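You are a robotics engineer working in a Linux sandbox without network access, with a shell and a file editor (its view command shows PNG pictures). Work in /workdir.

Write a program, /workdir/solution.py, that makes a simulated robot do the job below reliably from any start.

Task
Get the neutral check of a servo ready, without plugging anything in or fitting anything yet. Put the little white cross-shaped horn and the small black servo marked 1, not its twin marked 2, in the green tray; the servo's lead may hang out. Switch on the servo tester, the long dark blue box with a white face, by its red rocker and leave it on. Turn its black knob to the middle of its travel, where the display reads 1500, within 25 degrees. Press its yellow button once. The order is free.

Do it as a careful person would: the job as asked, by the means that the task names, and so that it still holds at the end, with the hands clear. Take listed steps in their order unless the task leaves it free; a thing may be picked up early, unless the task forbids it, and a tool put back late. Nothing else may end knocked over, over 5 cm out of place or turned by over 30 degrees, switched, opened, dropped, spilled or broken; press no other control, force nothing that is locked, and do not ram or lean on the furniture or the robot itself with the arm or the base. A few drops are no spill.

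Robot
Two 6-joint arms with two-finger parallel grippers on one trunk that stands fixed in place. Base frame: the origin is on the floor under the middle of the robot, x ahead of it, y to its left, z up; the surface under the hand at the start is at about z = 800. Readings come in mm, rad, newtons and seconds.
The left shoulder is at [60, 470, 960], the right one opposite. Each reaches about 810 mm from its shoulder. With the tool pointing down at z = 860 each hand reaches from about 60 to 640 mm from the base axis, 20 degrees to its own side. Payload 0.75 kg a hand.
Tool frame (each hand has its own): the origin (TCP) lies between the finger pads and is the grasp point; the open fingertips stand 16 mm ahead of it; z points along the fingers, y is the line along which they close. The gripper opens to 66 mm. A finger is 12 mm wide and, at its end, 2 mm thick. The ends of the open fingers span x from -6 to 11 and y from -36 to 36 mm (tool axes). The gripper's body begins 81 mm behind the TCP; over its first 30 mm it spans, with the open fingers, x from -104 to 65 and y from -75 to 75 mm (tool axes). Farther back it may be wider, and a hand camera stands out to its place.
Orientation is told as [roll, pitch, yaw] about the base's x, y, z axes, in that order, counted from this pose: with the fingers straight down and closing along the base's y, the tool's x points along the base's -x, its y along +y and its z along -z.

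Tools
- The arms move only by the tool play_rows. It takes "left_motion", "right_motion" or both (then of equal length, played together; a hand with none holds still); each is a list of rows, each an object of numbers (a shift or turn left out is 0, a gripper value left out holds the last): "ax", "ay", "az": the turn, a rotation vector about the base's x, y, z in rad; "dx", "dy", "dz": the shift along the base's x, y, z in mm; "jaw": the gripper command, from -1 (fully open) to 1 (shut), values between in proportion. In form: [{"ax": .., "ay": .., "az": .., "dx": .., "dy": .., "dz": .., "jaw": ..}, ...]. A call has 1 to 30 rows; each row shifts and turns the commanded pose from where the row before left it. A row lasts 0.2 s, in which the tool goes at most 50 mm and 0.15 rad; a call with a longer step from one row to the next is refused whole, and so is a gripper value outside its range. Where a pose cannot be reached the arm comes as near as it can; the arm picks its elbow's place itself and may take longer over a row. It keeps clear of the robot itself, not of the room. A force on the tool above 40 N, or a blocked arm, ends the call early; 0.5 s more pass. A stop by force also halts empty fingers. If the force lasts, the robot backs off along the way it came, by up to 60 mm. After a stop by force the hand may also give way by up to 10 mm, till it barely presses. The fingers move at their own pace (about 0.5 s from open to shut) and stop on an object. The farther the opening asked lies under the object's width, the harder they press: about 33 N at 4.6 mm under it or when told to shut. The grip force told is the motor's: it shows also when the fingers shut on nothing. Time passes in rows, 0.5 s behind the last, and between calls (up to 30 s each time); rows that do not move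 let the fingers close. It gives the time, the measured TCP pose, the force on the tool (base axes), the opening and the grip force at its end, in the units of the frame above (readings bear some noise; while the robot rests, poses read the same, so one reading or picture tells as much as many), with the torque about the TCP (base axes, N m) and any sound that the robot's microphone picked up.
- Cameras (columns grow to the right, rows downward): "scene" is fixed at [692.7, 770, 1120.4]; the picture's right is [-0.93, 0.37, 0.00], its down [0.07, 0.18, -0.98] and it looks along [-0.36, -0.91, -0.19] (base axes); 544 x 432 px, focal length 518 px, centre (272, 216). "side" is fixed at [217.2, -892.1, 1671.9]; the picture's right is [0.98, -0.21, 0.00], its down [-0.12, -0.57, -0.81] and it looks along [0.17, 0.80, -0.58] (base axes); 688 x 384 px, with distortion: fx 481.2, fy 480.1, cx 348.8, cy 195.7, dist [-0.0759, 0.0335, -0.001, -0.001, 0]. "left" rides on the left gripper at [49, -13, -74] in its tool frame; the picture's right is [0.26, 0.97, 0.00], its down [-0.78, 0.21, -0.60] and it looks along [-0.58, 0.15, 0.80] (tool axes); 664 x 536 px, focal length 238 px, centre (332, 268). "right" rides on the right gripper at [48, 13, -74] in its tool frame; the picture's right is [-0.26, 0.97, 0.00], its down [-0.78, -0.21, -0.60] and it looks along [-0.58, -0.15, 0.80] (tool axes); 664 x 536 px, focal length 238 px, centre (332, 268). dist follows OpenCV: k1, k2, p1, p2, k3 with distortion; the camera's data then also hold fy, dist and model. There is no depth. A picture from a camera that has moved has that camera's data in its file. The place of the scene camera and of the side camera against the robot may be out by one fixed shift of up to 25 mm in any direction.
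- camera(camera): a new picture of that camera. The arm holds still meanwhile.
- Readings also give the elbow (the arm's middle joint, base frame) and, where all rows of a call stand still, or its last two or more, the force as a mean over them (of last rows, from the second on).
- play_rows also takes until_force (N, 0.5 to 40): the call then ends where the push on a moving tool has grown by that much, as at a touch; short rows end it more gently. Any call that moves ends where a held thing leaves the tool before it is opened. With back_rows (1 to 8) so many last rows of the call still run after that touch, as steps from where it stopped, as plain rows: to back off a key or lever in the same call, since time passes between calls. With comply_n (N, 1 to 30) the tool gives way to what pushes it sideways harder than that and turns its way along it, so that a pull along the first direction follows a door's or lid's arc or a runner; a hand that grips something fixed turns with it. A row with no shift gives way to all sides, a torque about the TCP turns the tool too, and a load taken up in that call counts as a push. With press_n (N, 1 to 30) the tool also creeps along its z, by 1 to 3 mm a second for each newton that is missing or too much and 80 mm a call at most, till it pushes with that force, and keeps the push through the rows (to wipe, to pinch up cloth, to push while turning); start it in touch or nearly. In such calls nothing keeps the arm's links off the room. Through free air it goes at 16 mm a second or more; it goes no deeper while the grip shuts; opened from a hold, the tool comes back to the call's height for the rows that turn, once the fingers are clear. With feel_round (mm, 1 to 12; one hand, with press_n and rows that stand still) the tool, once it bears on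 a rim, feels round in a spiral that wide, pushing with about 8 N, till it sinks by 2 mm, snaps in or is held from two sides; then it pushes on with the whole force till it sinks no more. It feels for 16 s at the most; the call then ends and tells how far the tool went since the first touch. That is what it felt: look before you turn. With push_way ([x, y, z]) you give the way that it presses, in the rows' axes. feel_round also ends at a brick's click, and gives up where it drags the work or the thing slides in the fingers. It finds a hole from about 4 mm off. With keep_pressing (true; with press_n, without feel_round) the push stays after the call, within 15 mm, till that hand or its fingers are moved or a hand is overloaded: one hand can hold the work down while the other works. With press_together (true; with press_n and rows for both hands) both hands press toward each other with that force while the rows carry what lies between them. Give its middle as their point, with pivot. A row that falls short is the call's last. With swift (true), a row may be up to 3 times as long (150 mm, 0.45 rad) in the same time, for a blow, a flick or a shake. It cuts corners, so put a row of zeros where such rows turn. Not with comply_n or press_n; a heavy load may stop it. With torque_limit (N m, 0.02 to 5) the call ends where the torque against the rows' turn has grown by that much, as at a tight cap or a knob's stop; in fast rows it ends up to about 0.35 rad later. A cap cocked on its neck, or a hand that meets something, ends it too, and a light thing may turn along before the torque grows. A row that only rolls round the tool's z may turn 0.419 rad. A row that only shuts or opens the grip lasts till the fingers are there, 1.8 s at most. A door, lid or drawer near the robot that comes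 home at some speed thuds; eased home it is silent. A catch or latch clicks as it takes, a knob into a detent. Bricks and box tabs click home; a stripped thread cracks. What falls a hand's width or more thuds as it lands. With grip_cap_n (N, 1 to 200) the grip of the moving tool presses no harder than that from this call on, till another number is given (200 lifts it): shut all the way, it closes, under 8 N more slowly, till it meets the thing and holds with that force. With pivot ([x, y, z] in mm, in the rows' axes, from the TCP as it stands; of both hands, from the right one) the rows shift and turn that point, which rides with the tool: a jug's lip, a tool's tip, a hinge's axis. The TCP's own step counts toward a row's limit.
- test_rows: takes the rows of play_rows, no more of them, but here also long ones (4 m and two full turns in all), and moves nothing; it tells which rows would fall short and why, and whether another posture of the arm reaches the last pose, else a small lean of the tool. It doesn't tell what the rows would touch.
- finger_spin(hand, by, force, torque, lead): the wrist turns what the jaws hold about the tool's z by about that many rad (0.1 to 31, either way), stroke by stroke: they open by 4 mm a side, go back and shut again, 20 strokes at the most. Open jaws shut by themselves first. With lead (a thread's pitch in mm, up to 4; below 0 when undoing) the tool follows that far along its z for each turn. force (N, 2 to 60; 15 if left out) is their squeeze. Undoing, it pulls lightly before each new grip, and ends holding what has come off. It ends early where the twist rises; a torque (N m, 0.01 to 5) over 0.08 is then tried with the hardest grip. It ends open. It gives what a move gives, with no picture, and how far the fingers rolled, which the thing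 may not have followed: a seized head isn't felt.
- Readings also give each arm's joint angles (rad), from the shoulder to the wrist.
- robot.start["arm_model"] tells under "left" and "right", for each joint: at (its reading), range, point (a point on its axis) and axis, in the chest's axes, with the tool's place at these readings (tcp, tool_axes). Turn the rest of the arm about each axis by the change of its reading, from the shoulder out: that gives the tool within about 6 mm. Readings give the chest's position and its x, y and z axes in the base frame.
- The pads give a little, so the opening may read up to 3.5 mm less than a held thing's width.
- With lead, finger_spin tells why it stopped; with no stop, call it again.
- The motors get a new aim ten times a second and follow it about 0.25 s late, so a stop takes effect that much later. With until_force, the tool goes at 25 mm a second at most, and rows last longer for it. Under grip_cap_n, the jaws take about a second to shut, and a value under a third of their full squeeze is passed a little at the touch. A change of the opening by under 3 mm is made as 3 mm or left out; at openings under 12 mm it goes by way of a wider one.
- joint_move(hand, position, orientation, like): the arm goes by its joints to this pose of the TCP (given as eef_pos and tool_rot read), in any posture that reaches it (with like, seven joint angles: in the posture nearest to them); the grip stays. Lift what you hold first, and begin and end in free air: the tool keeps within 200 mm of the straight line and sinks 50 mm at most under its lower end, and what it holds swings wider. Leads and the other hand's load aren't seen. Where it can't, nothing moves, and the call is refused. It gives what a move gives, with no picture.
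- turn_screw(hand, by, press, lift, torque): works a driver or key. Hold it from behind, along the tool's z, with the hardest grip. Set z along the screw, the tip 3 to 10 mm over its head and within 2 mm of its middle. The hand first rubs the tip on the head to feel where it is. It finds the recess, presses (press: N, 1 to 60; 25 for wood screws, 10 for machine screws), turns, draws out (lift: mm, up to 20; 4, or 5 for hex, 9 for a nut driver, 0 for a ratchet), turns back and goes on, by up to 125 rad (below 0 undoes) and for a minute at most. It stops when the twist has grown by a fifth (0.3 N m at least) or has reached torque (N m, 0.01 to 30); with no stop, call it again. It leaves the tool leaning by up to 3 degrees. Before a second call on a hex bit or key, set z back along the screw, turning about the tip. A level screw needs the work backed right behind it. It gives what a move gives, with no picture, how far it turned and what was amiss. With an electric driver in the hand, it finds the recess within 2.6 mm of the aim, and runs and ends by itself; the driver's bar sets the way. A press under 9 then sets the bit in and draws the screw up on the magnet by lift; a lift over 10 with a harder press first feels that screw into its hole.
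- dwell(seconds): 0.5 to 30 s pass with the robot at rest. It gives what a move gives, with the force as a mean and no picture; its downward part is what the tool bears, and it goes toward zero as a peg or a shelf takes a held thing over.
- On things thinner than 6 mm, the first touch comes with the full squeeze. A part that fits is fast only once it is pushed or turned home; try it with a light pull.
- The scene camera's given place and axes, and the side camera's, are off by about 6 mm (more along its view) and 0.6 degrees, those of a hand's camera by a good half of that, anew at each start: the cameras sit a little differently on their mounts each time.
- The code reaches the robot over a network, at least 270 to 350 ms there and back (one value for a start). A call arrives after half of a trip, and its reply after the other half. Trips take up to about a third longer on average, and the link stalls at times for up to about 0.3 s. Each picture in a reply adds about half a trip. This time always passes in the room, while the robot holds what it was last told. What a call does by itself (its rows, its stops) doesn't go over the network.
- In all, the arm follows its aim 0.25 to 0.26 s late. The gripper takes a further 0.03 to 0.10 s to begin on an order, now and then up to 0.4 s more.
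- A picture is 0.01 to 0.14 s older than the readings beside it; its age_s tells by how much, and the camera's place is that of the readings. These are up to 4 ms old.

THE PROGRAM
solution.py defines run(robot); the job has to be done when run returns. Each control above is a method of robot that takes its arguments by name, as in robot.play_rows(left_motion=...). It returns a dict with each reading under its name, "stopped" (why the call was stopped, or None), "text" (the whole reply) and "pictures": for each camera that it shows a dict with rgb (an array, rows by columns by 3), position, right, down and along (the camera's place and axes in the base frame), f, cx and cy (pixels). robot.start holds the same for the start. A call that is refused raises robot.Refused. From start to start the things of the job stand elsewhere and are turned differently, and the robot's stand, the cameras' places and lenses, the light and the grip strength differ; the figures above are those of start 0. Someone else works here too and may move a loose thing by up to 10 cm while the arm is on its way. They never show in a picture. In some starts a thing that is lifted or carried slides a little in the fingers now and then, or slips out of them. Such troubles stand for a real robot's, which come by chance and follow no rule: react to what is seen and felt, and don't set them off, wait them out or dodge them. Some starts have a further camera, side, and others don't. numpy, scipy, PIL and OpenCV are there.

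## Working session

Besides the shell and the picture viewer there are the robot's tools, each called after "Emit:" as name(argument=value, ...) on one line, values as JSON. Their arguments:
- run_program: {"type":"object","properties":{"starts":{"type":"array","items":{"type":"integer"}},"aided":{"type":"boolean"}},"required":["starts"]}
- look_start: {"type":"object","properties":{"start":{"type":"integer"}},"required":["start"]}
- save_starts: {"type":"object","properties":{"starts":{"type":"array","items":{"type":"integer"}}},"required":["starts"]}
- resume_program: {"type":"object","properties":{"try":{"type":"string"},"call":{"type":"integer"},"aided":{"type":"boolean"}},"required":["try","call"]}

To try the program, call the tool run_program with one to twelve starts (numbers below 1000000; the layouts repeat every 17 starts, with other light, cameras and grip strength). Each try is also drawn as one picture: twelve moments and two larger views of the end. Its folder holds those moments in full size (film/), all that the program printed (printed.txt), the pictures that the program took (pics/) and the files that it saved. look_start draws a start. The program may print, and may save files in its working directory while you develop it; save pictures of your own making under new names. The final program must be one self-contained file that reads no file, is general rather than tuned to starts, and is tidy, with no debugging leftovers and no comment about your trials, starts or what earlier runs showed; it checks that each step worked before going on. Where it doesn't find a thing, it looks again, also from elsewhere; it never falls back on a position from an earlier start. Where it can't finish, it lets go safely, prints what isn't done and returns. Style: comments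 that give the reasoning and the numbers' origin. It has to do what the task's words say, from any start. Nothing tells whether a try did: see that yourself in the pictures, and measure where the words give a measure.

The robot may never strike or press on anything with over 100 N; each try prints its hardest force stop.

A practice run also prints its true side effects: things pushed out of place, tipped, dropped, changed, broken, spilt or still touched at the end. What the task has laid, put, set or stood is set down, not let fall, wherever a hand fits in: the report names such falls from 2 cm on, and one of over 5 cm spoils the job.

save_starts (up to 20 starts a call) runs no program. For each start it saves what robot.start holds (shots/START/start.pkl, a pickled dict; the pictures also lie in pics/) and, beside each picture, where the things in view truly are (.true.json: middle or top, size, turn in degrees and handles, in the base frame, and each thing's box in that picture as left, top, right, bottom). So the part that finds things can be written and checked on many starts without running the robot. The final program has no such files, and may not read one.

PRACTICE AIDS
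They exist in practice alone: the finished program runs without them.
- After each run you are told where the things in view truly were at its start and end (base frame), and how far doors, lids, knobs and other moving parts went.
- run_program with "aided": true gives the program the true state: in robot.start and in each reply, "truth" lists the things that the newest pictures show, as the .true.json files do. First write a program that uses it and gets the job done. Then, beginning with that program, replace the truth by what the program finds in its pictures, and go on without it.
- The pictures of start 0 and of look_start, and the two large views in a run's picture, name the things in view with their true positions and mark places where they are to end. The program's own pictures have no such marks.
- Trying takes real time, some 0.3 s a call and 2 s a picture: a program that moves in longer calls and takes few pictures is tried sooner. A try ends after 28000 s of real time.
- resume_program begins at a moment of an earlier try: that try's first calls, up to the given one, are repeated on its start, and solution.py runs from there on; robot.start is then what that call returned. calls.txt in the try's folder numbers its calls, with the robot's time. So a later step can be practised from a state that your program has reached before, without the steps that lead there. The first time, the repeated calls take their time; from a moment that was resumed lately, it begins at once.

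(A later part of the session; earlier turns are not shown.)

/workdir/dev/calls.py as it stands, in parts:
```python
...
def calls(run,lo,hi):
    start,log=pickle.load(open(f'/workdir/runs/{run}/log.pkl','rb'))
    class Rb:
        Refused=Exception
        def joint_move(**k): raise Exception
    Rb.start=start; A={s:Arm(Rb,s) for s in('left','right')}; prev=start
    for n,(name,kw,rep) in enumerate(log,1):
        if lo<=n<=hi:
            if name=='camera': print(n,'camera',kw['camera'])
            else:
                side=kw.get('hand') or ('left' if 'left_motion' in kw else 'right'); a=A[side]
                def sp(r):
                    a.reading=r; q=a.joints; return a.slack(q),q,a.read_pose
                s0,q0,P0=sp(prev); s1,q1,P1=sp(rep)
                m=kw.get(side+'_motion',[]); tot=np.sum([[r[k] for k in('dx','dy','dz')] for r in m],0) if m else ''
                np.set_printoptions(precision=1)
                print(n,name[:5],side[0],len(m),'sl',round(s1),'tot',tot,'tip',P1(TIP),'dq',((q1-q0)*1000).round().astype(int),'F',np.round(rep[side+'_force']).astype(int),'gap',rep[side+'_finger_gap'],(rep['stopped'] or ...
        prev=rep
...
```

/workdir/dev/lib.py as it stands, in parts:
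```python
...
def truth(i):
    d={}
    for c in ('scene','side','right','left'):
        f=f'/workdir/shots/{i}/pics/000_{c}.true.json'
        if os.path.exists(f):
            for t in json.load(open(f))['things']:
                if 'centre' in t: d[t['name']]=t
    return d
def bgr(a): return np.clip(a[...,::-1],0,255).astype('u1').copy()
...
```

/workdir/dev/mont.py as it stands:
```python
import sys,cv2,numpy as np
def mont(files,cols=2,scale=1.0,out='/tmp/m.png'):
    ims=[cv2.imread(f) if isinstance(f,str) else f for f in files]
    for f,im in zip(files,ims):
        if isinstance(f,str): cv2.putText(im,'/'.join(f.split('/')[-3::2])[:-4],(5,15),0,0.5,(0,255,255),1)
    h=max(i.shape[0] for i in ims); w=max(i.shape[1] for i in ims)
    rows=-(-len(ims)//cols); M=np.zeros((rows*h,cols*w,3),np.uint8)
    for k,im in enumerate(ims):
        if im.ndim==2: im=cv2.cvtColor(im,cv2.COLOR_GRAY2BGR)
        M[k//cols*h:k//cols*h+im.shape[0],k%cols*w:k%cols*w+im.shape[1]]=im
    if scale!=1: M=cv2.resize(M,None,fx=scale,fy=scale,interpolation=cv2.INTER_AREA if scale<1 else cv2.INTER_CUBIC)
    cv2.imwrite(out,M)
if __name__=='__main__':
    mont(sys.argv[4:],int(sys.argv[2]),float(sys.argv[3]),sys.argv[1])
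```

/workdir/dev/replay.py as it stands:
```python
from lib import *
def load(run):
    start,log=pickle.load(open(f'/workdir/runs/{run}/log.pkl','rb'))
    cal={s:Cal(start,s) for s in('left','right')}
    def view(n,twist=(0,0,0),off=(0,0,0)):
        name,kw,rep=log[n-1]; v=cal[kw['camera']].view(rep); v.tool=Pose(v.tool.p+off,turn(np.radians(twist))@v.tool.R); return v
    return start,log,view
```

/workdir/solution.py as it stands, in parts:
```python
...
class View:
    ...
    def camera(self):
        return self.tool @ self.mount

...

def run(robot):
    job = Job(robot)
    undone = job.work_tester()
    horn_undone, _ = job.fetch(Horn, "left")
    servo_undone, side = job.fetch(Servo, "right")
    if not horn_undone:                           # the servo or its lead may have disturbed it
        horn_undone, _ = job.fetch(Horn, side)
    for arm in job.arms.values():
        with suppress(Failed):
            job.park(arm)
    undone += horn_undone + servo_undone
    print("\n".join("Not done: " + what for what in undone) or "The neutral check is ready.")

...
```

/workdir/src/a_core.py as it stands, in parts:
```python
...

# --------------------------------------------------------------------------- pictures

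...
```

```bash
cd /workdir/dev; python3 calls.py 009_start57 210-263; python3 calls.py 009_start59 24-35 50-59 70-79
```

```text
210 camera left
211 play_ l 4 sl 76 tot [0. 0. 0.] tip [640.7 181.5 915. ] dq [ -3  -6   8   3 -12  -5] F [ 24 -11  -1] gap 0.0  
212 play_ l 10 sl 42 tot [ 32.8 -24.1 -62.2] tip [672.8 160.6 874.8] dq [ -11  213 -267   35   80  -44] F [-27  14  -1] gap 0.0  
213 camera left
214 play_ l 4 sl 45 tot [ -2.1  -2.3 -29.4] tip [671.1 157.3 850.1] dq [ -5  30  26 -14 -54  14] F [2 0 5] gap 0.0  
215 play_ l 3 sl 44 tot [2.4 1.2 2.6] tip [671.2 159.  846.9] dq [  0   7  -3  12   4 -15] F [-23  12   1] gap 0.0  
216 play_ l 3 sl 44 tot [ 1.9 -1.6 14.2] tip [671.1 157.1 848.4] dq [  0   0  -4 -12   3  15] F [-7  3 -2] gap 0.0  
217 camera left
218 play_ l 4 sl 46 tot [ -2.    2.8 -26. ] tip [673.  158.3 841.3] dq [  0   7  16  11 -35  -8] F [ 4 -3  5] gap 0.0  
219 play_ l 3 sl 46 tot [ 0.8 -1.3  3.2] tip [671.7 159.  838.2] dq [ 0  3 -2  3  7 -2] F [-25  14   2] gap 0.0  
220 play_ l 3 sl 43 tot [ 1.  -0.9  7.5] tip [673.2 157.4 843.8] dq [  0   2 -19  -3  18  -4] F [-24  11   0] gap 0.0  
221 play_ l 3 sl 43 tot [-0.1  0.1  8.7] tip [673.7 156.8 844.5] dq [ 0  0  0 -5 -6 16] F [16 -7 -1] gap 0.0  
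222 play_ l 3 sl 45 tot [-0.6  1.  -2.6] tip [672.8 157.3 841.4] dq [ 0 -2 11  0 -8 -7] F [18 -8  0] gap 0.0  
223 camera left
224 play_ l 4 sl 47 tot [ -3.    1.3 -24.2] tip [671.6 158.2 834.3] dq [  0   4  17   1 -20   0] F [ 3 -1  6] gap 0.0  
225 play_ l 4 sl 46 tot [ 3.8 -2.  24.2] tip [670.5 158.8 833.8] dq [ 0  2 -3  2 13 -3] F [-8  4 -4] gap 0.0  
226 play_ l 3 sl 45 tot [ 2.  -1.2 12.8] tip [671.8 158.  837.2] dq [-3 -2 -9 14  3 -9] F [-4  2 -8] gap 0.0  
227 play_ l 6 sl 45 tot [ -4.4   3.1 -37.4] tip [672.8 157.5 833.2] dq [  3   9  -4 -21  -9  23] F [-20   9   3] gap 0.0  
228 play_ l 3 sl 45 tot [-2.3  1.  -5.8] tip [672.7 157.7 832.6] dq [2 1 0 0 0 1] F [-2  0  7] gap 0.0  CLICK
229 play_ l 3 sl 45 tot [-2.3  1.1 -5.8] tip [672.4 157.9 831.9] dq [0 0 2 0 0 0] F [-1  0  7] gap 0.0  
230 play_ l 6 sl 38 tot [ 7.  -4.8 87.2] tip [673.2 157.5 870.5] dq [  0 -38 -61   9 107 -14] F [-1  2 -9] gap 0.0  
231 play_ l 10 sl 75 tot [-33.4  27.2  32.8] tip [643.1 181.2 914.6] dq [  17 -229  292  -35 -105   46] F [ 25 -12  -1] gap 66.0  
232 camera left
233 play_ l 4 sl 76 tot [0. 0. 0.] tip [642.7 182.  915. ] dq [ 0 -5  8  3 -7  0] F [20 -8 -3] gap 0.0  
234 play_ l 10 sl 40 tot [ 30.8 -25.8 -61. ] tip [673.1 158.6 876.3] dq [ -17  218 -288   42  108  -54] F [-26  14  -1] gap 0.0  
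235 camera left
236 play_ l 4 sl 43 tot [ -1.9  -1.4 -28.4] tip [672.8 157.3 853.5] dq [ -2  25  33  -9 -62  14] F [ 5 -3  6] gap 0.0  
237 play_ l 3 sl 43 tot [ 0.8 -0.1  1.9] tip [672.  156.8 850.1] dq [-3  5  0  7  0 -7] F [-17   9   2] gap 0.0  
238 play_ l 4 sl 42 tot [ 3.1  1.1 22.3] tip [672.7 157.  852. ] dq [ 0  0 -7  6  6 -9] F [17 -8 -3] gap 0.0  
239 play_ l 3 sl 43 tot [-1.4  0.2 -4.4] tip [673.2 157.4 851.9] dq [ 0  0  2  7 -3 -2] F [19 -9 -1] gap 0.0  
240 play_ l 3 sl 43 tot [-1.1 -0.4 -1. ] tip [671.9 156.  851.3] dq [  0   0   2 -16   0  16] F [ 1 -1 -4] gap 0.0  
241 camera left
242 play_ l 4 sl 43 tot [  1.7  -1.1 -20.4] tip [672.8 157.5 844.2] dq [ 0 12  0 16 -9 -5] F [-22  11   3] gap 0.0  
243 play_ l 4 sl 42 tot [ 2.1 -0.8 30.5] tip [672.5 157.  845. ] dq [-2  0 -4  5  4  8] F [ 2  0 -7] gap 0.0  
244 play_ l 3 sl 42 tot [1.3 1.  0.9] tip [672.7 156.1 845.9] dq [ 0 -2  0 -5 -2 -7] F [ 20 -10  -5] gap 0.0  
245 play_ l 3 sl 42 tot [-0.6  0.9 -3.6] tip [672.9 156.6 846.6] dq [0 0 0 5 0 0] F [11 -5 -6] gap 0.0  
246 play_ l 3 sl 42 tot [-0.1 -0.2  0. ] tip [673.5 156.6 847.4] dq [ 0 -1  0  0  0  0] F [10 -5 -4] gap 0.0  
247 camera left
248 play_ l 5 sl 38 tot [-0.2 -3.1  3.1] tip [674.3 156.9 857.9] dq [-10   0 -43  54  58  -8] F [-14   8  -5] gap 0.0  
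249 play_ l 3 sl 35 tot [2.3 2.3 3.1] tip [676.2 155.8 865.3] dq [  1   0 -25  -7  19   5] F [-18   8  -4] gap 0.0  
250 play_ l 3 sl 36 tot [-0.9  0.8 -4.9] tip [677.2 156.  864.9] dq [ 2  0  6 -2 -9  3] F [16 -9  2] gap 0.0  
251 play_ l 3 sl 37 tot [-1.2 -0.9  0.1] tip [675.1 156.4 860.6] dq [ 0  0 12 -5 -7  0] F [ 4 -2 -2] gap 0.0  
252 play_ l 3 sl 36 tot [ 1.9 -0.2  5.5] tip [675.9 157.  864. ] dq [  0   0 -14   7  19   0] F [-17   8  -5] gap 0.0  
253 play_ l 4 sl 36 tot [ -1.4   0.2 -19.9] tip [677.1 155.9 863.7] dq [  0   0   7  -5 -21   0] F [2 0 6] gap 0.0  
254 play_ l 3 sl 37 tot [-2.   1.  -5.9] tip [676.2 156.1 858.8] dq [ 0  3  5  0 -1  0] F [-8  3  3] gap 0.0  
255 play_ l 3 sl 38 tot [-2.1  1.  -5.9] tip [673.9 157.4 854.7] dq [0 2 7 0 1 0] F [ 4 -2  4] gap 0.0  
256 play_ l 3 sl 38 tot [-3.2  1.6 -8.8] tip [670.2 158.8 845.6] dq [ 0 10  2  0 14  0] F [-6  2  3] gap 0.0  
257 play_ l 3 sl 38 tot [-3.3  1.7 -8.7] tip [666.4 160.6 834.7] dq [ 0 13  2 -2 11  0] F [-6  2  3] gap 0.0  
258 play_ l 4 sl 38 tot [ -4.6   2.3 -11.4] tip [664.  162.4 829.6] dq [ 0  5  0 -2 14  4] F [-12   5   5] gap 0.0  CLICK
259 play_ l 19 sl 16 tot [ -8.3   0.5 142.2] tip [653.9 166.9 928.7] dq [ -19  -56 -254   72  379  -23] F [-3  1 -9] gap 0.0  
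260 play_ l 22 sl 18 tot [-11.4  19.   36.5] tip [653.2 166.6 938.9] dq [ -2 -28  28   9 -18  -3] F [-25  14  -7] gap 66.0 stopped in row 5  
261 joint l 0 sl 18 tot  tip [653.8 167.4 938.8] dq [0 0 0 3 0 0] F [ 5 -2 -1] gap 66.0  
262 play_ l 20 sl 53 tot [-11.6  17.2  43.1] tip [644.4 180.2 975.4] dq [  28 -229  353  -59 -284   36] F [ 27 -14   3] gap 66.0  
263 camera left

24 play_ l 3 sl 51 tot [ 1.2 -0.5  1. ] tip [693.1 290.8 839.5] dq [-2  6 -2  5  7  4] F [-26   7   0] gap 0.0  
25 play_ l 4 sl 50 tot [ 3.2  0.  20.3] tip [695.4 289.7 841.1] dq [  2   0  -3 -12  -9   7] F [24 -7 -1] gap 0.0  
26 play_ l 3 sl 51 tot [-3.   0.3 -3.2] tip [694.1 290.9 840. ] dq [ 2  0  3  5  3 -2] F [19 -4 -3] gap 0.0  
27 play_ l 5 sl 51 tot [ -1.7  -1.2 -24.1] tip [694.2 290.7 838.6] dq [-2  0  6 -2 -8  0] F [-18   4   5] gap 0.0  
28 play_ l 3 sl 51 tot [-2.3  0.6 -5.2] tip [694.4 290.8 838.4] dq [ 0  2 -2  2  0 -2] F [0 0 8] gap 0.0  
29 play_ l 3 sl 51 tot [-2.3  0.6 -5.1] tip [694.5 290.8 838.2] dq [ 0  0  2  3 -2 -3] F [1 0 9] gap 0.0  
30 play_ l 3 sl 51 tot [-3.6  0.9 -7.6] tip [694.7 290.8 838.3] dq [ 2  0  0 -6  0 10] F [13 -3 11] gap 0.0  
31 play_ l 3 sl 51 tot [-3.7  0.9 -7.5] tip [694.4 290.9 838.2] dq [ 0 -2  1  1  0 -5] F [28 -6 15] gap 0.0  
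32 play_ l 4 sl 51 tot [-5.   1.3 -9.9] tip [693.3 291.  837.8] dq [-2  0  0  0  5  2] F [15 -3 16] gap 0.0  
33 play_ l 4 sl 52 tot [ -6.5   1.6 -12.2] tip [690.9 291.3 837.4] dq [ 0 -1  2  0 11  1] F [19 -5 22] gap 0.0  
34 play_ l 4 sl 52 tot [ -8.2   2.1 -14.3] tip [688.3 288.5 837.2] dq [-3 -4  2 -3  6 -3] F [-16   2   0] gap 0.0 stopped in row 4  
35 joint l 0 sl 52 tot  tip [688.5 290.  838.1] dq [ 1  0 -2  3  7 -5] F [-17   6  -4] gap 0.0  

50 play_ l 3 sl 51 tot [ 2.2 -0.6  2.1] tip [694.8 291.1 840.2] dq [-2  0 -2  9 -9 -9] F [ 5 -1 -2] gap 0.0  
51 play_ l 5 sl 51 tot [ -4.1   1.6 -21.9] tip [695.5 290.5 841. ] dq [ 0  0  0 -6 -5  2] F [ 2 -1  5] gap 0.0  
52 play_ l 3 sl 51 tot [-2.3  0.6 -5.2] tip [695.2 290.3 838.7] dq [ 0  2  0  0 -2  0] F [-7  2  4] gap 0.0  
53 play_ l 3 sl 51 tot [-2.3  0.6 -5.2] tip [695.3 290.3 838.5] dq [ 0  2  2  0 -2  0] F [20 -5 10] gap 0.0  
54 play_ l 3 sl 51 tot [-3.6  0.9 -7.7] tip [694.5 290.4 838.5] dq [ 0  0 -2 -3  5  1] F [-6  1  8] gap 0.0  
55 play_ l 3 sl 51 tot [-3.7  0.9 -7.6] tip [693.7 290.7 838. ] dq [ 0 -2  0  2  7  2] F [ 8 -2 11] gap 0.0  
56 play_ l 4 sl 51 tot [ -5.    1.2 -10. ] tip [693.  290.5 838. ] dq [0 0 0 0 4 0] F [21 -6 16] gap 0.0  
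57 play_ l 4 sl 51 tot [ -6.5   1.6 -12.3] tip [691.4 291.1 837.5] dq [ 0 -2  4  1  7 -5] F [12 -3 20] gap 0.0  
58 play_ l 4 sl 51 tot [ -8.2   2.  -14.4] tip [688.8 289.3 837.6] dq [-2 -3  3 -6  7  5] F [2 0 2] gap 0.0 stopped in row 4  
59 joint l 0 sl 51 tot  tip [689.3 289.7 839.2] dq [ 0  0 -5  0  5 -2] F [10 -3  0] gap 0.0  

70 camera left
71 play_ l 3 sl 50 tot [ 0.2  0.5 -2.1] tip [694.1 291.  839.6] dq [ 0  5  0  0 -1  5] F [1 0 4] gap 0.0  
72 play_ l 4 sl 50 tot [ 3.5 -0.9 28.5] tip [695.  290.6 840.2] dq [ 0  0  2 -4 -9  4] F [23 -7 -4] gap 0.0  
73 play_ l 6 sl 51 tot [ -3.7   1.5 -31.8] tip [695.3 291.  838.9] dq [ 2  0  7  2 -7  1] F [ 5 -1  7] gap 0.0  
74 play_ l 3 sl 51 tot [-2.3  0.6 -5.2] tip [695.3 291.  838.8] dq [ 0  0  0 -2  0  0] F [-15   3   6] gap 0.0  
75 play_ l 3 sl 51 tot [-2.3  0.6 -5.1] tip [695.5 291.  838.7] dq [ 0  0  0  0 -2  0] F [10 -2  9] gap 0.0  
76 play_ l 3 sl 51 tot [-3.6  0.9 -7.6] tip [695.  291.2 838.3] dq [ 0  0  0  4  2 -3] F [ 1 -1  8] gap 0.0  
77 play_ l 3 sl 51 tot [-3.7  0.9 -7.5] tip [693.5 292.1 836.4] dq [ 0  0  3  0  3 -2] F [ 4 -3  9] gap 0.0  CLICK
78 play_ l 4 sl 51 tot [-5.1  1.3 -9.9] tip [693.5 292.1 836.4] dq [ 0  0  0 -4  0  7] F [ 8 -4 14] gap 0.0  
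79 play_ l 4 sl 51 tot [ -6.6   1.6 -12.2] tip [693.4 292.2 836.3] dq [ 2  0  0 -1  0 -2] F [28 -9 18] gap 0.0  
```

```bash
cd /workdir/dev; cat > pics.py <<'E'
from replay import *
# usage: pics.py out run cols scale x0,y0,x1,y1 n n n
out,run,cols,scale,boxs=sys.argv[1:6]
start,log=pickle.load(open(f'/workdir/runs/{run}/log.pkl','rb'))
x0,y0,x1,y1=map(int,boxs.split(','))
ims=[]
for n in map(int,sys.argv[6:]):
    name,kw,rep=log[n-1]; im=bgr(rep['pictures'][kw['camera']]['rgb'])[y0:y1,x0:x1]
    im=cv2.resize(im,None,fx=float(scale),fy=float(scale),interpolation=cv2.INTER_CUBIC); cv2.putText(im,str(n),(5,20),0,0.7,(0,255,255),2); ims.append(im)
cols=int(cols)
while len(ims)%cols: ims.append(ims[0]*0)
cv2.imwrite(out,np.vstack([np.hstack(ims[i:i+cols]) for i in range(0,len(ims),cols)]))
E
python3 calls.py 009_start53 12-19 | cut -c1-100
```

```text
12 camera left
13 play_ l 4 sl 45 tot [0. 0. 0.] tip [675.2 252.  898.3] dq [ 0  0  0  4 -8  0] F [-4  1  2] gap 0.
14 play_ l 4 sl 47 tot [ 18.6  33.1 -26.8] tip [693.6 285.3 875.1] dq [ 55  38  17  10 -75 -19] F [ 
15 camera left
16 play_ l 4 sl 53 tot [ -1.7  -3.7 -25.8] tip [693.3 283.8 849.2] dq [ -6  25  49  16 -82 -19] F [ 
17 camera left
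18 play_ l 3 sl 53 tot [ 1.3  2.7 -8. ] tip [694.1 283.1 841.5] dq [  2  12   0  -3 -16   4] F [1 0 
19 camera left
```

```bash
cd /workdir/dev; python3 - <<'E'
import pickle
start,log=pickle.load(open('/workdir/runs/009_start57/log.pkl','rb'))
for n in (224,225,228,229,230,258): print(n,log[n-1][2]['text'][:900],'\n')
E
python3 pics.py /tmp/a.png 009_start57 3 1.5 180,100,480,340 217 223 232 241 247 263; python3 pics.py /tmp/b.png 009_start53 3 3 260,180,410,320 15 17 19 35 38 40
```

```text
224 time_s: 422.1
left_eef_pos: [665.8, 162.2, 849.8]
left_tool_rot: [-0.077, -0.658, -0.419]
left_force: [3.2, -1.2, 5.7]
left_torque: [0.13, 0.24, -0.01]
left_finger_gap: 0.0
left_grip_force: 25.4
left_joint angles: [0.454, 0.899, 0.0, 0.986, 0.098, 0.6, -0.054]
left_elbow: [304.1, 351.1, 1100.0]
right_eef_pos: [292.5, -400.3, 1019.5]
right_tool_rot: [0.003, -0.012, 0.0]
right_force: [0.2, -0.4, -0.2]
right_torque: [0.04, -0.02, -0.02]
right_finger_gap: 66.0
right_grip_force: 0.1
right_joint angles: [0.293, -0.382, 0.0, 2.093, -0.002, 1.419, 0.291]
right_elbow: [6.1, -486.0, 1261.0]
left joints allow a turn about the tool's z of: [2.967, -3.142]
chest position: [-0.1, -0.0, 960.0]
chest axes: [[1.0, 0.0, 0.0], [0.0, 1.0, 0.0], [0.0, 0.0, 1.0]]
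stops so far: 8, the hardest at 40 N 

225 time_s: 423.7
left_eef_pos: [664.9, 162.7, 849.3]
left_tool_rot: [-0.077, -0.648, -0.417]
left_force: [-7.7, 3.5, -4.2]
left_torque: [-0.09, -0.41, 0.05]
left_finger_gap: 0.0
left_grip_force: 25.8
left_joint angles: [0.454, 0.901, 0.0, 0.983, 0.096, 0.613, -0.051]
left_elbow: [304.1, 351.1, 1100.0]
right_eef_pos: [292.5, -400.3, 1019.5]
right_tool_rot: [0.003, -0.012, 0.0]
right_force: [-0.2, -0.3, 0.4]
right_torque: [0.04, 0.0, 0.04]
right_finger_gap: 66.0
right_grip_force: 0.0
right_joint angles: [0.293, -0.382, 0.0, 2.093, -0.002, 1.419, 0.291]
right_elbow: [6.1, -486.0, 1261.0]
left joints allow a turn about the tool's z of: [2.967, -3.142]
chest position: [-0.1, -0.0, 960.0]
chest axes: [[1.0, 0.0, 0.0], [0.0, 1.0, 0.0], [0.0, 0.0, 1.0]]
stops so far: 8, the hardest at 40 N 

228 time_s: 428.5
left_eef_pos: [666.9, 161.7, 848.1]
left_tool_rot: [-0.073, -0.657, -0.428]
left_force: [-2.2, 0.3, 6.6]
left_torque: [0.02, -0.09, 0.0]
left_finger_gap: 0.0
left_grip_force: 25.8
left_joint angles: [0.452, 0.909, 0.0, 0.97, 0.103, 0.607, -0.066]
left_elbow: [305.9, 350.0, 1097.0]
right_eef_pos: [292.5, -400.3, 1019.5]
right_tool_rot: [0.003, -0.012, 0.0]
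right_force: [0.2, -0.8, 0.6]
right_torque: [-0.01, 0.01, -0.02]
right_finger_gap: 66.0
right_grip_force: 0.1
right_joint angles: [0.293, -0.382, 0.0, 2.093, -0.002, 1.419, 0.291]
right_elbow: [6.1, -486.0, 1261.0]
left joints allow a turn about the tool's z of: [2.967, -3.142]
chest position: [-0.1, -0.0, 960.0]
chest axes: [[1.0, 0.0, 0.0], [0.0, 1.0, 0.0], [0.0, 0.0, 1.0]]
heard: click
stops so far: 8, the hardest at 40 N 

229 time_s: 429.9
left_eef_pos: [666.7, 161.9, 847.4]
left_tool_rot: [-0.075, -0.654, -0.427]
left_force: [-1.3, 0.5, 6.9]
left_torque: [-0.1, -0.5, 0.0]
left_finger_gap: 0.0
left_grip_force: 25.8
left_joint angles: [0.452, 0.909, 0.0, 0.972, 0.103, 0.607, -0.066]
left_elbow: [305.9, 350.0, 1097.0]
right_eef_pos: [292.5, -400.3, 1019.5]
right_tool_rot: [0.003, -0.012, 0.0]
right_force: [0.2, 0.7, 0.1]
right_torque: [-0.01, 0.0, -0.03]
right_finger_gap: 66.0
right_grip_force: 0.1
right_joint angles: [0.293, -0.382, 0.0, 2.093, -0.002, 1.419, 0.291]
right_elbow: [6.1, -486.0, 1261.0]
left joints allow a turn about the tool's z of: [2.967, -3.142]
chest position: [-0.1, -0.1, 960.0]
chest axes: [[1.0, 0.0, 0.0001], [0.0, 1.0, 0.0001], [-0.0001, -0.0001, 1.0]]
stops so far: 8, the hardest at 40 N 

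230 time_s: 431.8
left_eef_pos: [667.6, 161.4, 886.0]
left_tool_rot: [-0.077, -0.648, -0.427]
left_force: [-1.3, 2.0, -8.9]
left_torque: [-0.25, -0.33, 0.04]
left_finger_gap: 0.0
left_grip_force: 25.5
left_joint angles: [0.452, 0.871, 0.0, 0.911, 0.094, 0.714, -0.052]
left_elbow: [301.0, 353.1, 1107.9]
right_eef_pos: [292.5, -400.3, 1019.5]
right_tool_rot: [0.003, -0.012, 0.0]
right_force: [-0.6, -0.3, -0.3]
right_torque: [-0.01, 0.02, 0.0]
right_finger_gap: 66.0
right_grip_force: 0.0
right_joint angles: [0.293, -0.382, 0.0, 2.093, -0.002, 1.419, 0.291]
right_elbow: [6.1, -486.0, 1261.0]
left joints allow a turn about the tool's z of: [2.967, -2.967]
chest position: [-0.1, -0.0, 960.0]
chest axes: [[1.0, 0.0, 0.0], [0.0, 1.0, 0.0], [0.0, 0.0, 1.0]]
stops so far: 8, the hardest at 40 N 

258 time_s: 471.8
left_eef_pos: [659.2, 165.0, 845.7]
left_tool_rot: [0.002, -0.567, -0.504]
left_force: [-11.6, 5.1, 4.8]
left_torque: [-0.11, -0.51, 0.0]
left_finger_gap: 0.0
left_grip_force: 24.8
left_joint angles: [0.466, 0.927, 0.0, 0.908, 0.03, 0.742, -0.056]
left_elbow: [306.1, 346.0, 1091.8]
right_eef_pos: [292.5, -400.3, 1019.5]
right_tool_rot: [0.003, -0.012, 0.0]
right_force: [0.0, -0.4, 0.1]
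right_torque: [0.0, -0.06, -0.02]
right_finger_gap: 66.0
right_grip_force: 0.1
right_joint angles: [0.293, -0.382, 0.0, 2.093, -0.002, 1.419, 0.291]
right_elbow: [6.1, -486.0, 1261.0]
left joints allow a turn about the tool's z of: [2.967, -3.142]
chest position: [-0.2, -0.0, 960.0]
chest axes: [[1.0, 0.0, 0.0001], [0.0, 1.0, 0.0], [-0.0001, 0.0, 1.0]]
heard: click
stops so far: 8, the hardest at 40 N 
```

View /tmp/a.png

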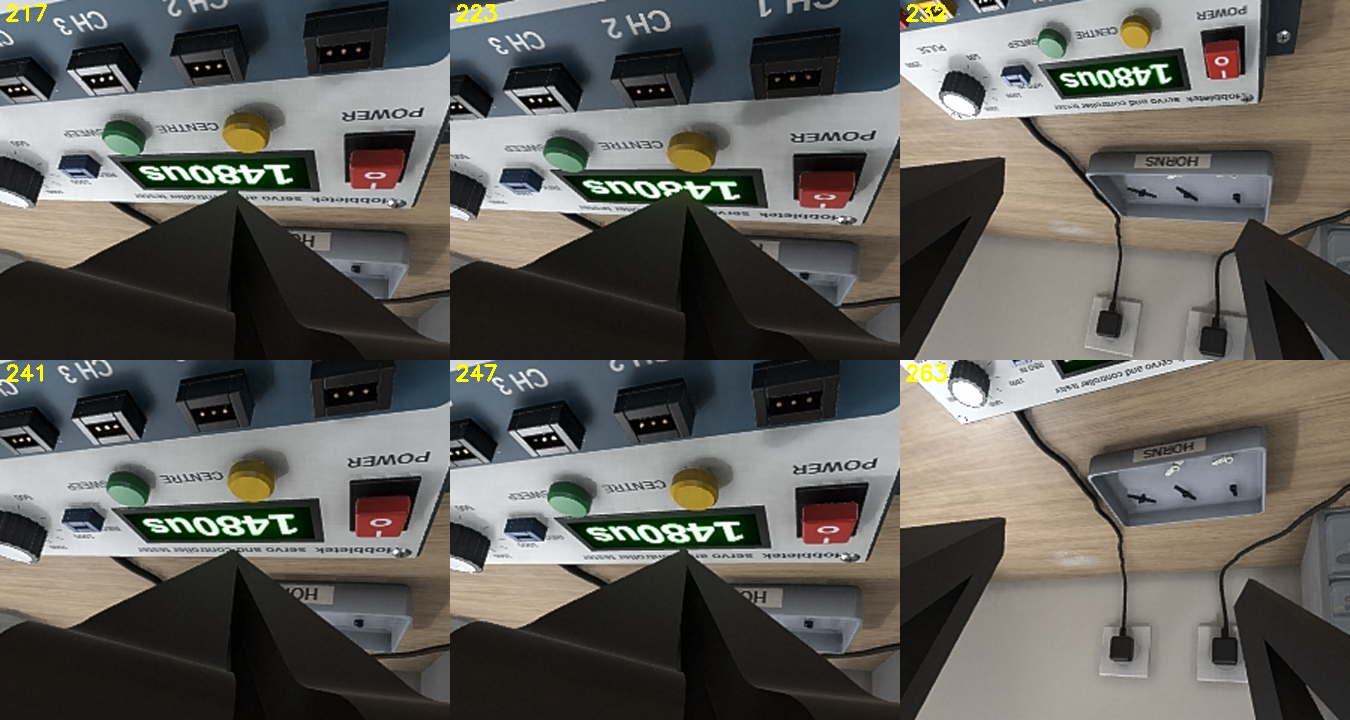

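```bash
cd /workdir; sed -n '220,232p' runs/009_start57/calls.txt | cut -c1-150; python3 - <<'E'
import pickle
start,log=pickle.load(open('/workdir/runs/009_start57/log.pkl','rb'))
calls=[(n,k) for n,k,_ in log[223:230]]
open('/workdir/solution.py','w').write('calls='+repr(calls)+'''
def run(robot):
    for i,(n,k) in enumerate(calls):
        r=getattr(robot,n)(**k)
        c=robot.camera(camera='left')
        b=[t for t in c['truth'] if t['name']=='centre button']
        print(224+i,r['left_eef_pos'],r['left_force'],'click' in r['text'],'click' in c['text'],[{k:v for k,v in t.items() if k not in('box','size','name')} for t in b][:1])
''')
E
```

```text
220 417.4 s play_rows
221 418.8 s play_rows
222 420.1 s play_rows
223 420.4 s camera
224 422.1 s play_rows
225 423.7 s play_rows
226 425.1 s play_rows
227 427.1 s play_rows
228 428.5 s play_rows
229 429.9 s play_rows
230 431.8 s play_rows
231 434.6 s play_rows
232 434.9 s camera
```

Emit:
resume_program(try="009_start57", call=223, aided=true)

```text
start 57: the program ran to its end; ended at 435 s after 14 calls; force stops 8, the hardest at 40 N; side effects: none; picture: runs/010_start57/film.png
truly, at the start (base frame, mm): cross servo horn middle [343.0, 199.0, 802.0], turned -109.0 degrees; passed parts tray top [372.0, -94.0, 803.0], turned -86.0 degrees; number one micro servo middle [637.0, -200.0, 806.0], turned -40.0 degrees; passed parts tray middle [372.0, -94.0, 811.0], turned -86.0 degrees; tester power switch middle [684.0, 189.0, 830.0], turned to -0.0 degrees (shut 0.0, open 24.0); pulse knob middle [687.0, 45.0, 833.0], turned to 67.5 degrees (shut 0.0, open 270.0); centre button middle [666.0, 155.0, 830.0], slid to -0.0 (shut 0.0, open 2.0); power bank middle [511.0, -163.0, 807.0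], turned -85.0 degrees; brass standoff middle [497.0, 83.0, 802.0], turned -50.0 degrees; cable tie middle [516.0, -285.0, 802.0], turned 91.0 degrees; servo holder middle [535.0, 160.0, 808.0], turned -90.0 degrees; motor wire middle [571.0, -161.0, 803.0]; motor wire middle [577.0, -159.0, 804.0]; big speed controller middle [585.0, -121.0, 805.0], turned -63.0 degrees; small nylon gear middle [350.0, 400.0, 804.0], turned -90.0 degrees; number two micro servo middle [585.0, -202.0, 806.0], turned -39.0 degrees
truly, at the end (base frame, mm): cross servo horn middle [343.0, 199.0, 802.0], turned -109.0 degrees; passed parts tray top [372.0, -94.0, 803.0], turned -86.0 degrees; number one micro servo middle [637.0, -200.0, 806.0], turned -40.0 degrees; passed parts tray middle [372.0, -94.0, 811.0], turned -86.0 degrees; tester power switch middle [684.0, 189.0, 830.0], turned to 23.6 degrees (shut 0.0, open 24.0); pulse knob middle [687.0, 45.0, 833.0], turned to 131.8 degrees (shut 0.0, open 270.0); centre button middle [666.0, 155.0, 830.0], slid to -0.0 (shut 0.0, open 2.0); sweep button middle [666.0, 115.0, 830.0], slid to -0.0 (shut 0.0, open 2.0); servo holder middle [535.0, 160.0, 808.0], turned -90.0 degrees; double servo horn middle [828.0, 140.0, 806.0], turned -45.0 degrees; single servo horn middle [830.0, 180.0, 806.0], turned -70.0 degrees; brass standoff middle [497.0, 83.0, 802.0], turned -50.0 degrees; battery pack middle [535.0, 300.0, 829.0], turned -80.0 degrees; horn tray middle [850.0, 140.0, 811.0], turned -90.0 degrees; store button middle [634.0, 357.0, 828.0], slid to -0.0 (shut 0.0, open 2.0); battery charger middle [670.0, 360.0, 825.0], turned -90.0 degrees
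truly, parts that move: tester power switch turns from 0 (shut) to 24 (open) degrees: -0 at the start, -0 to 24 on the way, 23.6 at the end; pulse knob turns from 0 (shut) to 270 (open) degrees: 67.5 at the start, 67.5 to 131.8 on the way, 131.8 at the end; centre button slides from 0 (shut) to 2 (open) mm: -0 at the start, -0 to 2 on the way, -0 at the end; sweep button slides from 0 (shut) to 2 (open) mm: -0 at the start, -0 to -0 on the way, -0 at the end; store button slides from 0 (shut) to 2 (open) mm: -0 at the start, -0 to -0 on the way, -0 at the end; charge button slides from 0 (shut) to 2 (open) mm: -0 at the start, -0 to -0 on the way, -0 at the end
224 [665.8, 162.2, 849.9] [5.2, -2.0, 6.4] False False [{'centre': [666.0, 155.0, 830.0], 'handles': [[666.0, 155.0, 832.0]], 'moves': 'slides', 'axis': [0.0, 0.0, -1.0], 'now': -0.0, 'shut_open': [0.0, 2.0]}]
225 [665.0, 162.8, 850.0] [-11.8, 5.3, -4.7] False False [{'centre': [666.0, 155.0, 830.0], 'handles': [[666.0, 155.0, 832.0]], 'moves': 'slides', 'axis': [0.0, 0.0, -1.0], 'now': -0.0, 'shut_open': [0.0, 2.0]}]
226 [665.6, 162.4, 851.8] [1.0, -0.1, -7.5] False False [{'centre': [666.0, 155.0, 830.0], 'handles': [[666.0, 155.0, 832.0]], 'moves': 'slides', 'axis': [0.0, 0.0, -1.0], 'now': -0.0, 'shut_open': [0.0, 2.0]}]
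227 [666.7, 161.6, 848.9] [-19.9, 8.9, 3.9] False False [{'centre': [666.0, 155.0, 829.0], 'handles': [[666.0, 155.0, 831.0]], 'moves': 'slides', 'axis': [0.0, 0.0, -1.0], 'now': 0.8, 'shut_open': [0.0, 2.0]}]
228 [666.5, 161.6, 847.9] [-0.3, -0.3, 6.1] True False [{'centre': [666.0, 155.0, 828.0], 'handles': [[666.0, 155.0, 830.0]], 'moves': 'slides', 'axis': [0.0, 0.0, -1.0], 'now': 1.7, 'shut_open': [0.0, 2.0]}]
229 [666.4, 161.7, 847.4] [8.5, -4.3, 9.8] False False [{'centre': [666.0, 155.0, 828.0], 'handles': [[666.0, 155.0, 829.0]], 'moves': 'slides', 'axis': [0.0, 0.0, -1.0], 'now': 2.0, 'shut_open': [0.0, 2.0]}]
230 [666.7, 160.8, 886.3] [-3.4, 1.2, -9.5] False False [{'centre': [666.0, 155.0, 830.0], 'handles': [[666.0, 155.0, 832.0]], 'moves': 'slides', 'axis': [0.0, 0.0, -1.0], 'now': -0.0, 'shut_open': [0.0, 2.0]}]
```

```bash
cd /workdir; ls runs/010_start57/pics | tail -20; python3 - <<'E'
import cv2,glob,numpy as np
fs=sorted(glob.glob('/workdir/runs/010_start57/pics/*_left.png'))[-7:]
ims=[cv2.imread(f)[130:330,180:480] for f in fs]; ims.append(ims[0]*0)
cv2.imwrite('/tmp/a.png',np.vstack([np.hstack(ims[:4]),np.hstack(ims[4:])]))
E
```

```text
265_left.json
265_left.png
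267_left.json
267_left.png
269_left.json
269_left.png
271_left.json
271_left.png
273_left.json
273_left.png
276_left.json
276_left.png
278_left.json
278_left.png
280_left.json
280_left.png
```

View /tmp/a.png

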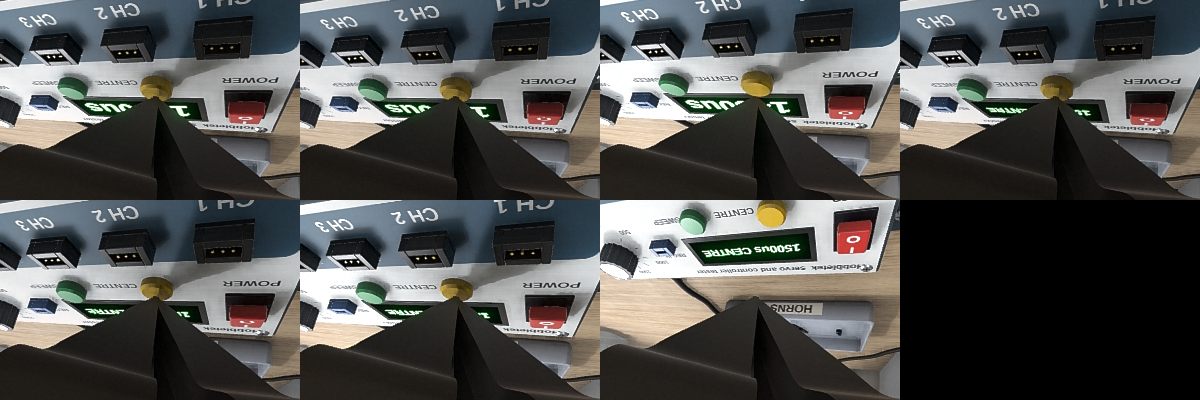

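```bash
cd /workdir/dev; python3 - <<'E'
from lib import *
t=truth(0)
for k in ('tester power switch','centre button','pulse knob','sweep button'): print(t.get(k))
E
python3 pics.py /tmp/b.png 009_start59 3 3 260,170,410,300 $(python3 calls.py 009_start59 14-72 | grep camera | awk '{print $1}' | tr '\n' ' '); python3 calls.py 009_start59 14-72 | grep camera | tr '\n' ' '
```

```text
{'name': 'tester power switch', 'centre': [684.0, 239.0, 830.0], 'handles': [[689.0, 239.0, 834.0]], 'moves': 'turns', 'axis': [0.0, 1.0, 0.0], 'pivot': [684.0, 239.0, 829.0], 'now': -0.0, 'shut_open': [0.0, 24.0], 'box': [310, 342, 319, 351]}
{'name': 'centre button', 'centre': [666.0, 205.0, 830.0], 'handles': [[666.0, 205.0, 832.0]], 'moves': 'slides', 'axis': [0.0, 0.0, -1.0], 'now': -0.0, 'shut_open': [0.0, 2.0], 'box': [297, 335, 304, 341]}
{'name': 'pulse knob', 'centre': [687.0, 95.0, 833.0], 'handles': [[687.0, 95.0, 834.0]], 'moves': 'turns', 'axis': [0.0, 0.0, -1.0], 'pivot': [687.0, 95.0, 826.0], 'now': 67.5, 'shut_open': [0.0, 270.0], 'box': [237, 330, 250, 342]}
None
16 camera left 21 camera left 23 camera left 38 camera left 41 camera left 44 camera left 47 camera left 62 camera left 65 camera left 68 camera left 70 camera left 
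```

View /tmp/b.png

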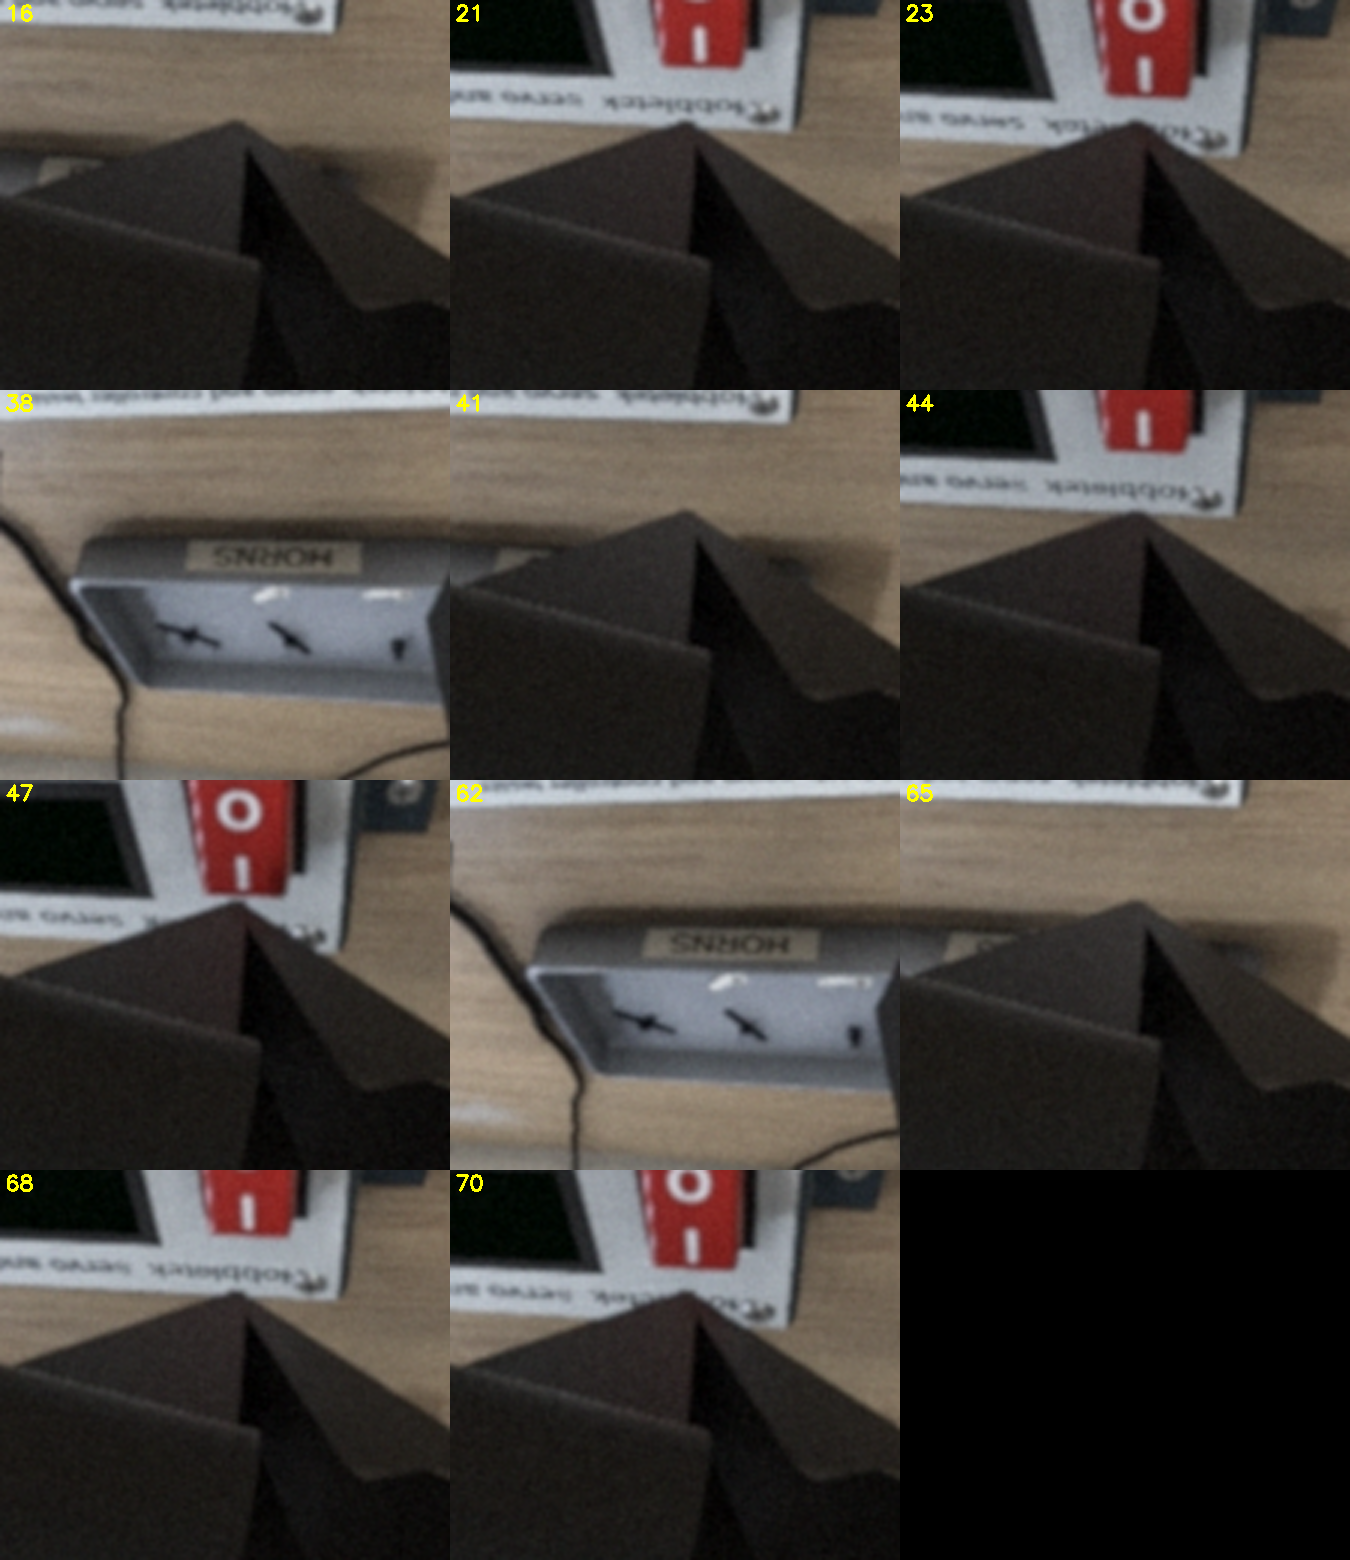

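```bash
cd /workdir; python3 - <<'E'
import pickle
start,log=pickle.load(open('/workdir/runs/009_start59/log.pkl','rb'))
calls=[(n,k) for n,k,_ in log[23:34]]
open('/workdir/solution.py','w').write('calls='+repr(calls)+'''
import pickle
def run(robot):
    L=[]
    for i,(n,k) in enumerate(calls):
        r=getattr(robot,n)(**k)
        c=robot.camera(camera='left'); L.append(('camera',dict(camera='left'),{**r,**c}))
        b=[t for t in c['truth'] if t['name']=='tester power switch']
        print(24+i,r['left_eef_pos'],r['left_force'],'click' in r['text'],[t['now'] for t in b][:1])
    pickle.dump(L,open('L.pkl','wb'))
''')
E
```

```text
(no output)
```

Emit:
resume_program(try="009_start59", call=23, aided=true)

```text
start 59: the program ran to its end; ended at 63 s after 22 calls; force stops 0; side effects: tester power is still touched; picture: runs/011_start59/film.png
truly, at the start (base frame, mm): cross servo horn middle [353.0, 356.0, 802.0], turned -31.0 degrees; passed parts tray top [393.0, 120.0, 803.0], turned -21.0 degrees; number one micro servo middle [637.0, -100.0, 806.0], turned -40.0 degrees; passed parts tray middle [393.0, 120.0, 811.0], turned -21.0 degrees; tester power switch middle [684.0, 289.0, 830.0], turned to -0.0 degrees (shut 0.0, open 24.0); pulse knob middle [687.0, 145.0, 833.0], turned to 67.5 degrees (shut 0.0, open 270.0); centre button middle [666.0, 255.0, 830.0], slid to -0.0 (shut 0.0, open 2.0); power bank middle [511.0, -63.0, 807.0], turned -84.0 degrees; cable tie middle [516.0, -185.0, 802.0], turned 91.0 degrees; motor wire middle [571.0, -61.0, 803.0]; motor wire middle [577.0, -59.0, 804.0]; big speed controller middle [585.0, -21.0, 805.0], turned -63.0 degrees; number two micro servo middle [585.0,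 -102.0, 806.0], turned -39.0 degrees; servo lead middle [567.0, -163.0, 803.0]; brass standoff middle [497.0, 183.0, 802.0], turned -50.0 degrees; battery pack middle [535.0, 400.0, 829.0], turned -80.0 degrees
truly, at the end (base frame, mm): cross servo horn middle [353.0, 356.0, 802.0], turned -31.0 degrees; passed parts tray top [393.0, 120.0, 803.0], turned -21.0 degrees; number one micro servo middle [637.0, -100.0, 806.0], turned -40.0 degrees; passed parts tray middle [393.0, 120.0, 811.0], turned -21.0 degrees; tester power switch middle [684.0, 289.0, 830.0], turned to -0.0 degrees (shut 0.0, open 24.0); pulse knob middle [687.0, 145.0, 833.0], turned to 67.5 degrees (shut 0.0, open 270.0); centre button middle [666.0, 255.0, 830.0], slid to -0.0 (shut 0.0, open 2.0); sweep button middle [666.0, 215.0, 830.0], slid to -0.0 (shut 0.0, open 2.0); servo holder middle [535.0, 260.0, 808.0], turned -90.0 degrees; double servo horn middle [828.0, 240.0, 806.0], turned -45.0 degrees; battery charger middle [670.0, 460.0, 825.0], turned -90.0 degrees; horn tray middle [850.0, 240.0, 811.0], turned -90.0 degrees; battery pack middle [535.0, 400.0, 829.0], turned -80.0 degrees; double servo horn middle [872.0, 240.0, 806.0], turned 30.0 degrees; cross servo horn middle [872.0, 194.0, 806.0], turned 55.0 degrees; brass standoff middle [497.0, 183.0, 802.0], turned -50.0 degrees
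truly, parts that move: tester power switch turns from 0 (shut) to 24 (open) degrees: -0 at the start, -0 to 3 on the way, -0 at the end; pulse knob turns from 0 (shut) to 270 (open) degrees: 67.5 at the start, 67.5 to 67.5 on the way, 67.5 at the end; centre button slides from 0 (shut) to 2 (open) mm: -0 at the start, -0 to -0 on the way, -0 at the end; sweep button slides from 0 (shut) to 2 (open) mm: -0 at the start, -0 to -0 on the way, -0 at the end
24 [688.4, 293.6, 855.6] [-26.7, 7.1, 1.0] False [-0.0]
25 [689.2, 292.3, 857.2] [-10.7, 2.5, -6.0] False [-0.0]
26 [688.3, 294.4, 854.8] [25.0, -6.0, -2.4] False [0.2]
27 [688.9, 293.0, 854.6] [-13.9, 3.6, 4.4] False [0.4]
28 [689.3, 292.9, 854.5] [0.2, 1.0, 7.8] False [1.6]
29 [689.1, 292.9, 854.5] [-15.8, 5.0, 7.1] False [0.9]
30 [689.3, 292.9, 854.2] [-5.6, 2.4, 9.5] False [3.0]
31 [689.3, 292.9, 854.2] [8.6, -2.8, 14.4] False [2.9]
32 [688.2, 293.1, 854.0] [23.7, -5.3, 18.4] False [1.3]
33 [687.4, 293.1, 853.5] [27.5, -6.2, 21.9] False [0.6]
34 [684.8, 293.5, 852.9] [25.1, -7.0, 26.3] False [-0.0]
```

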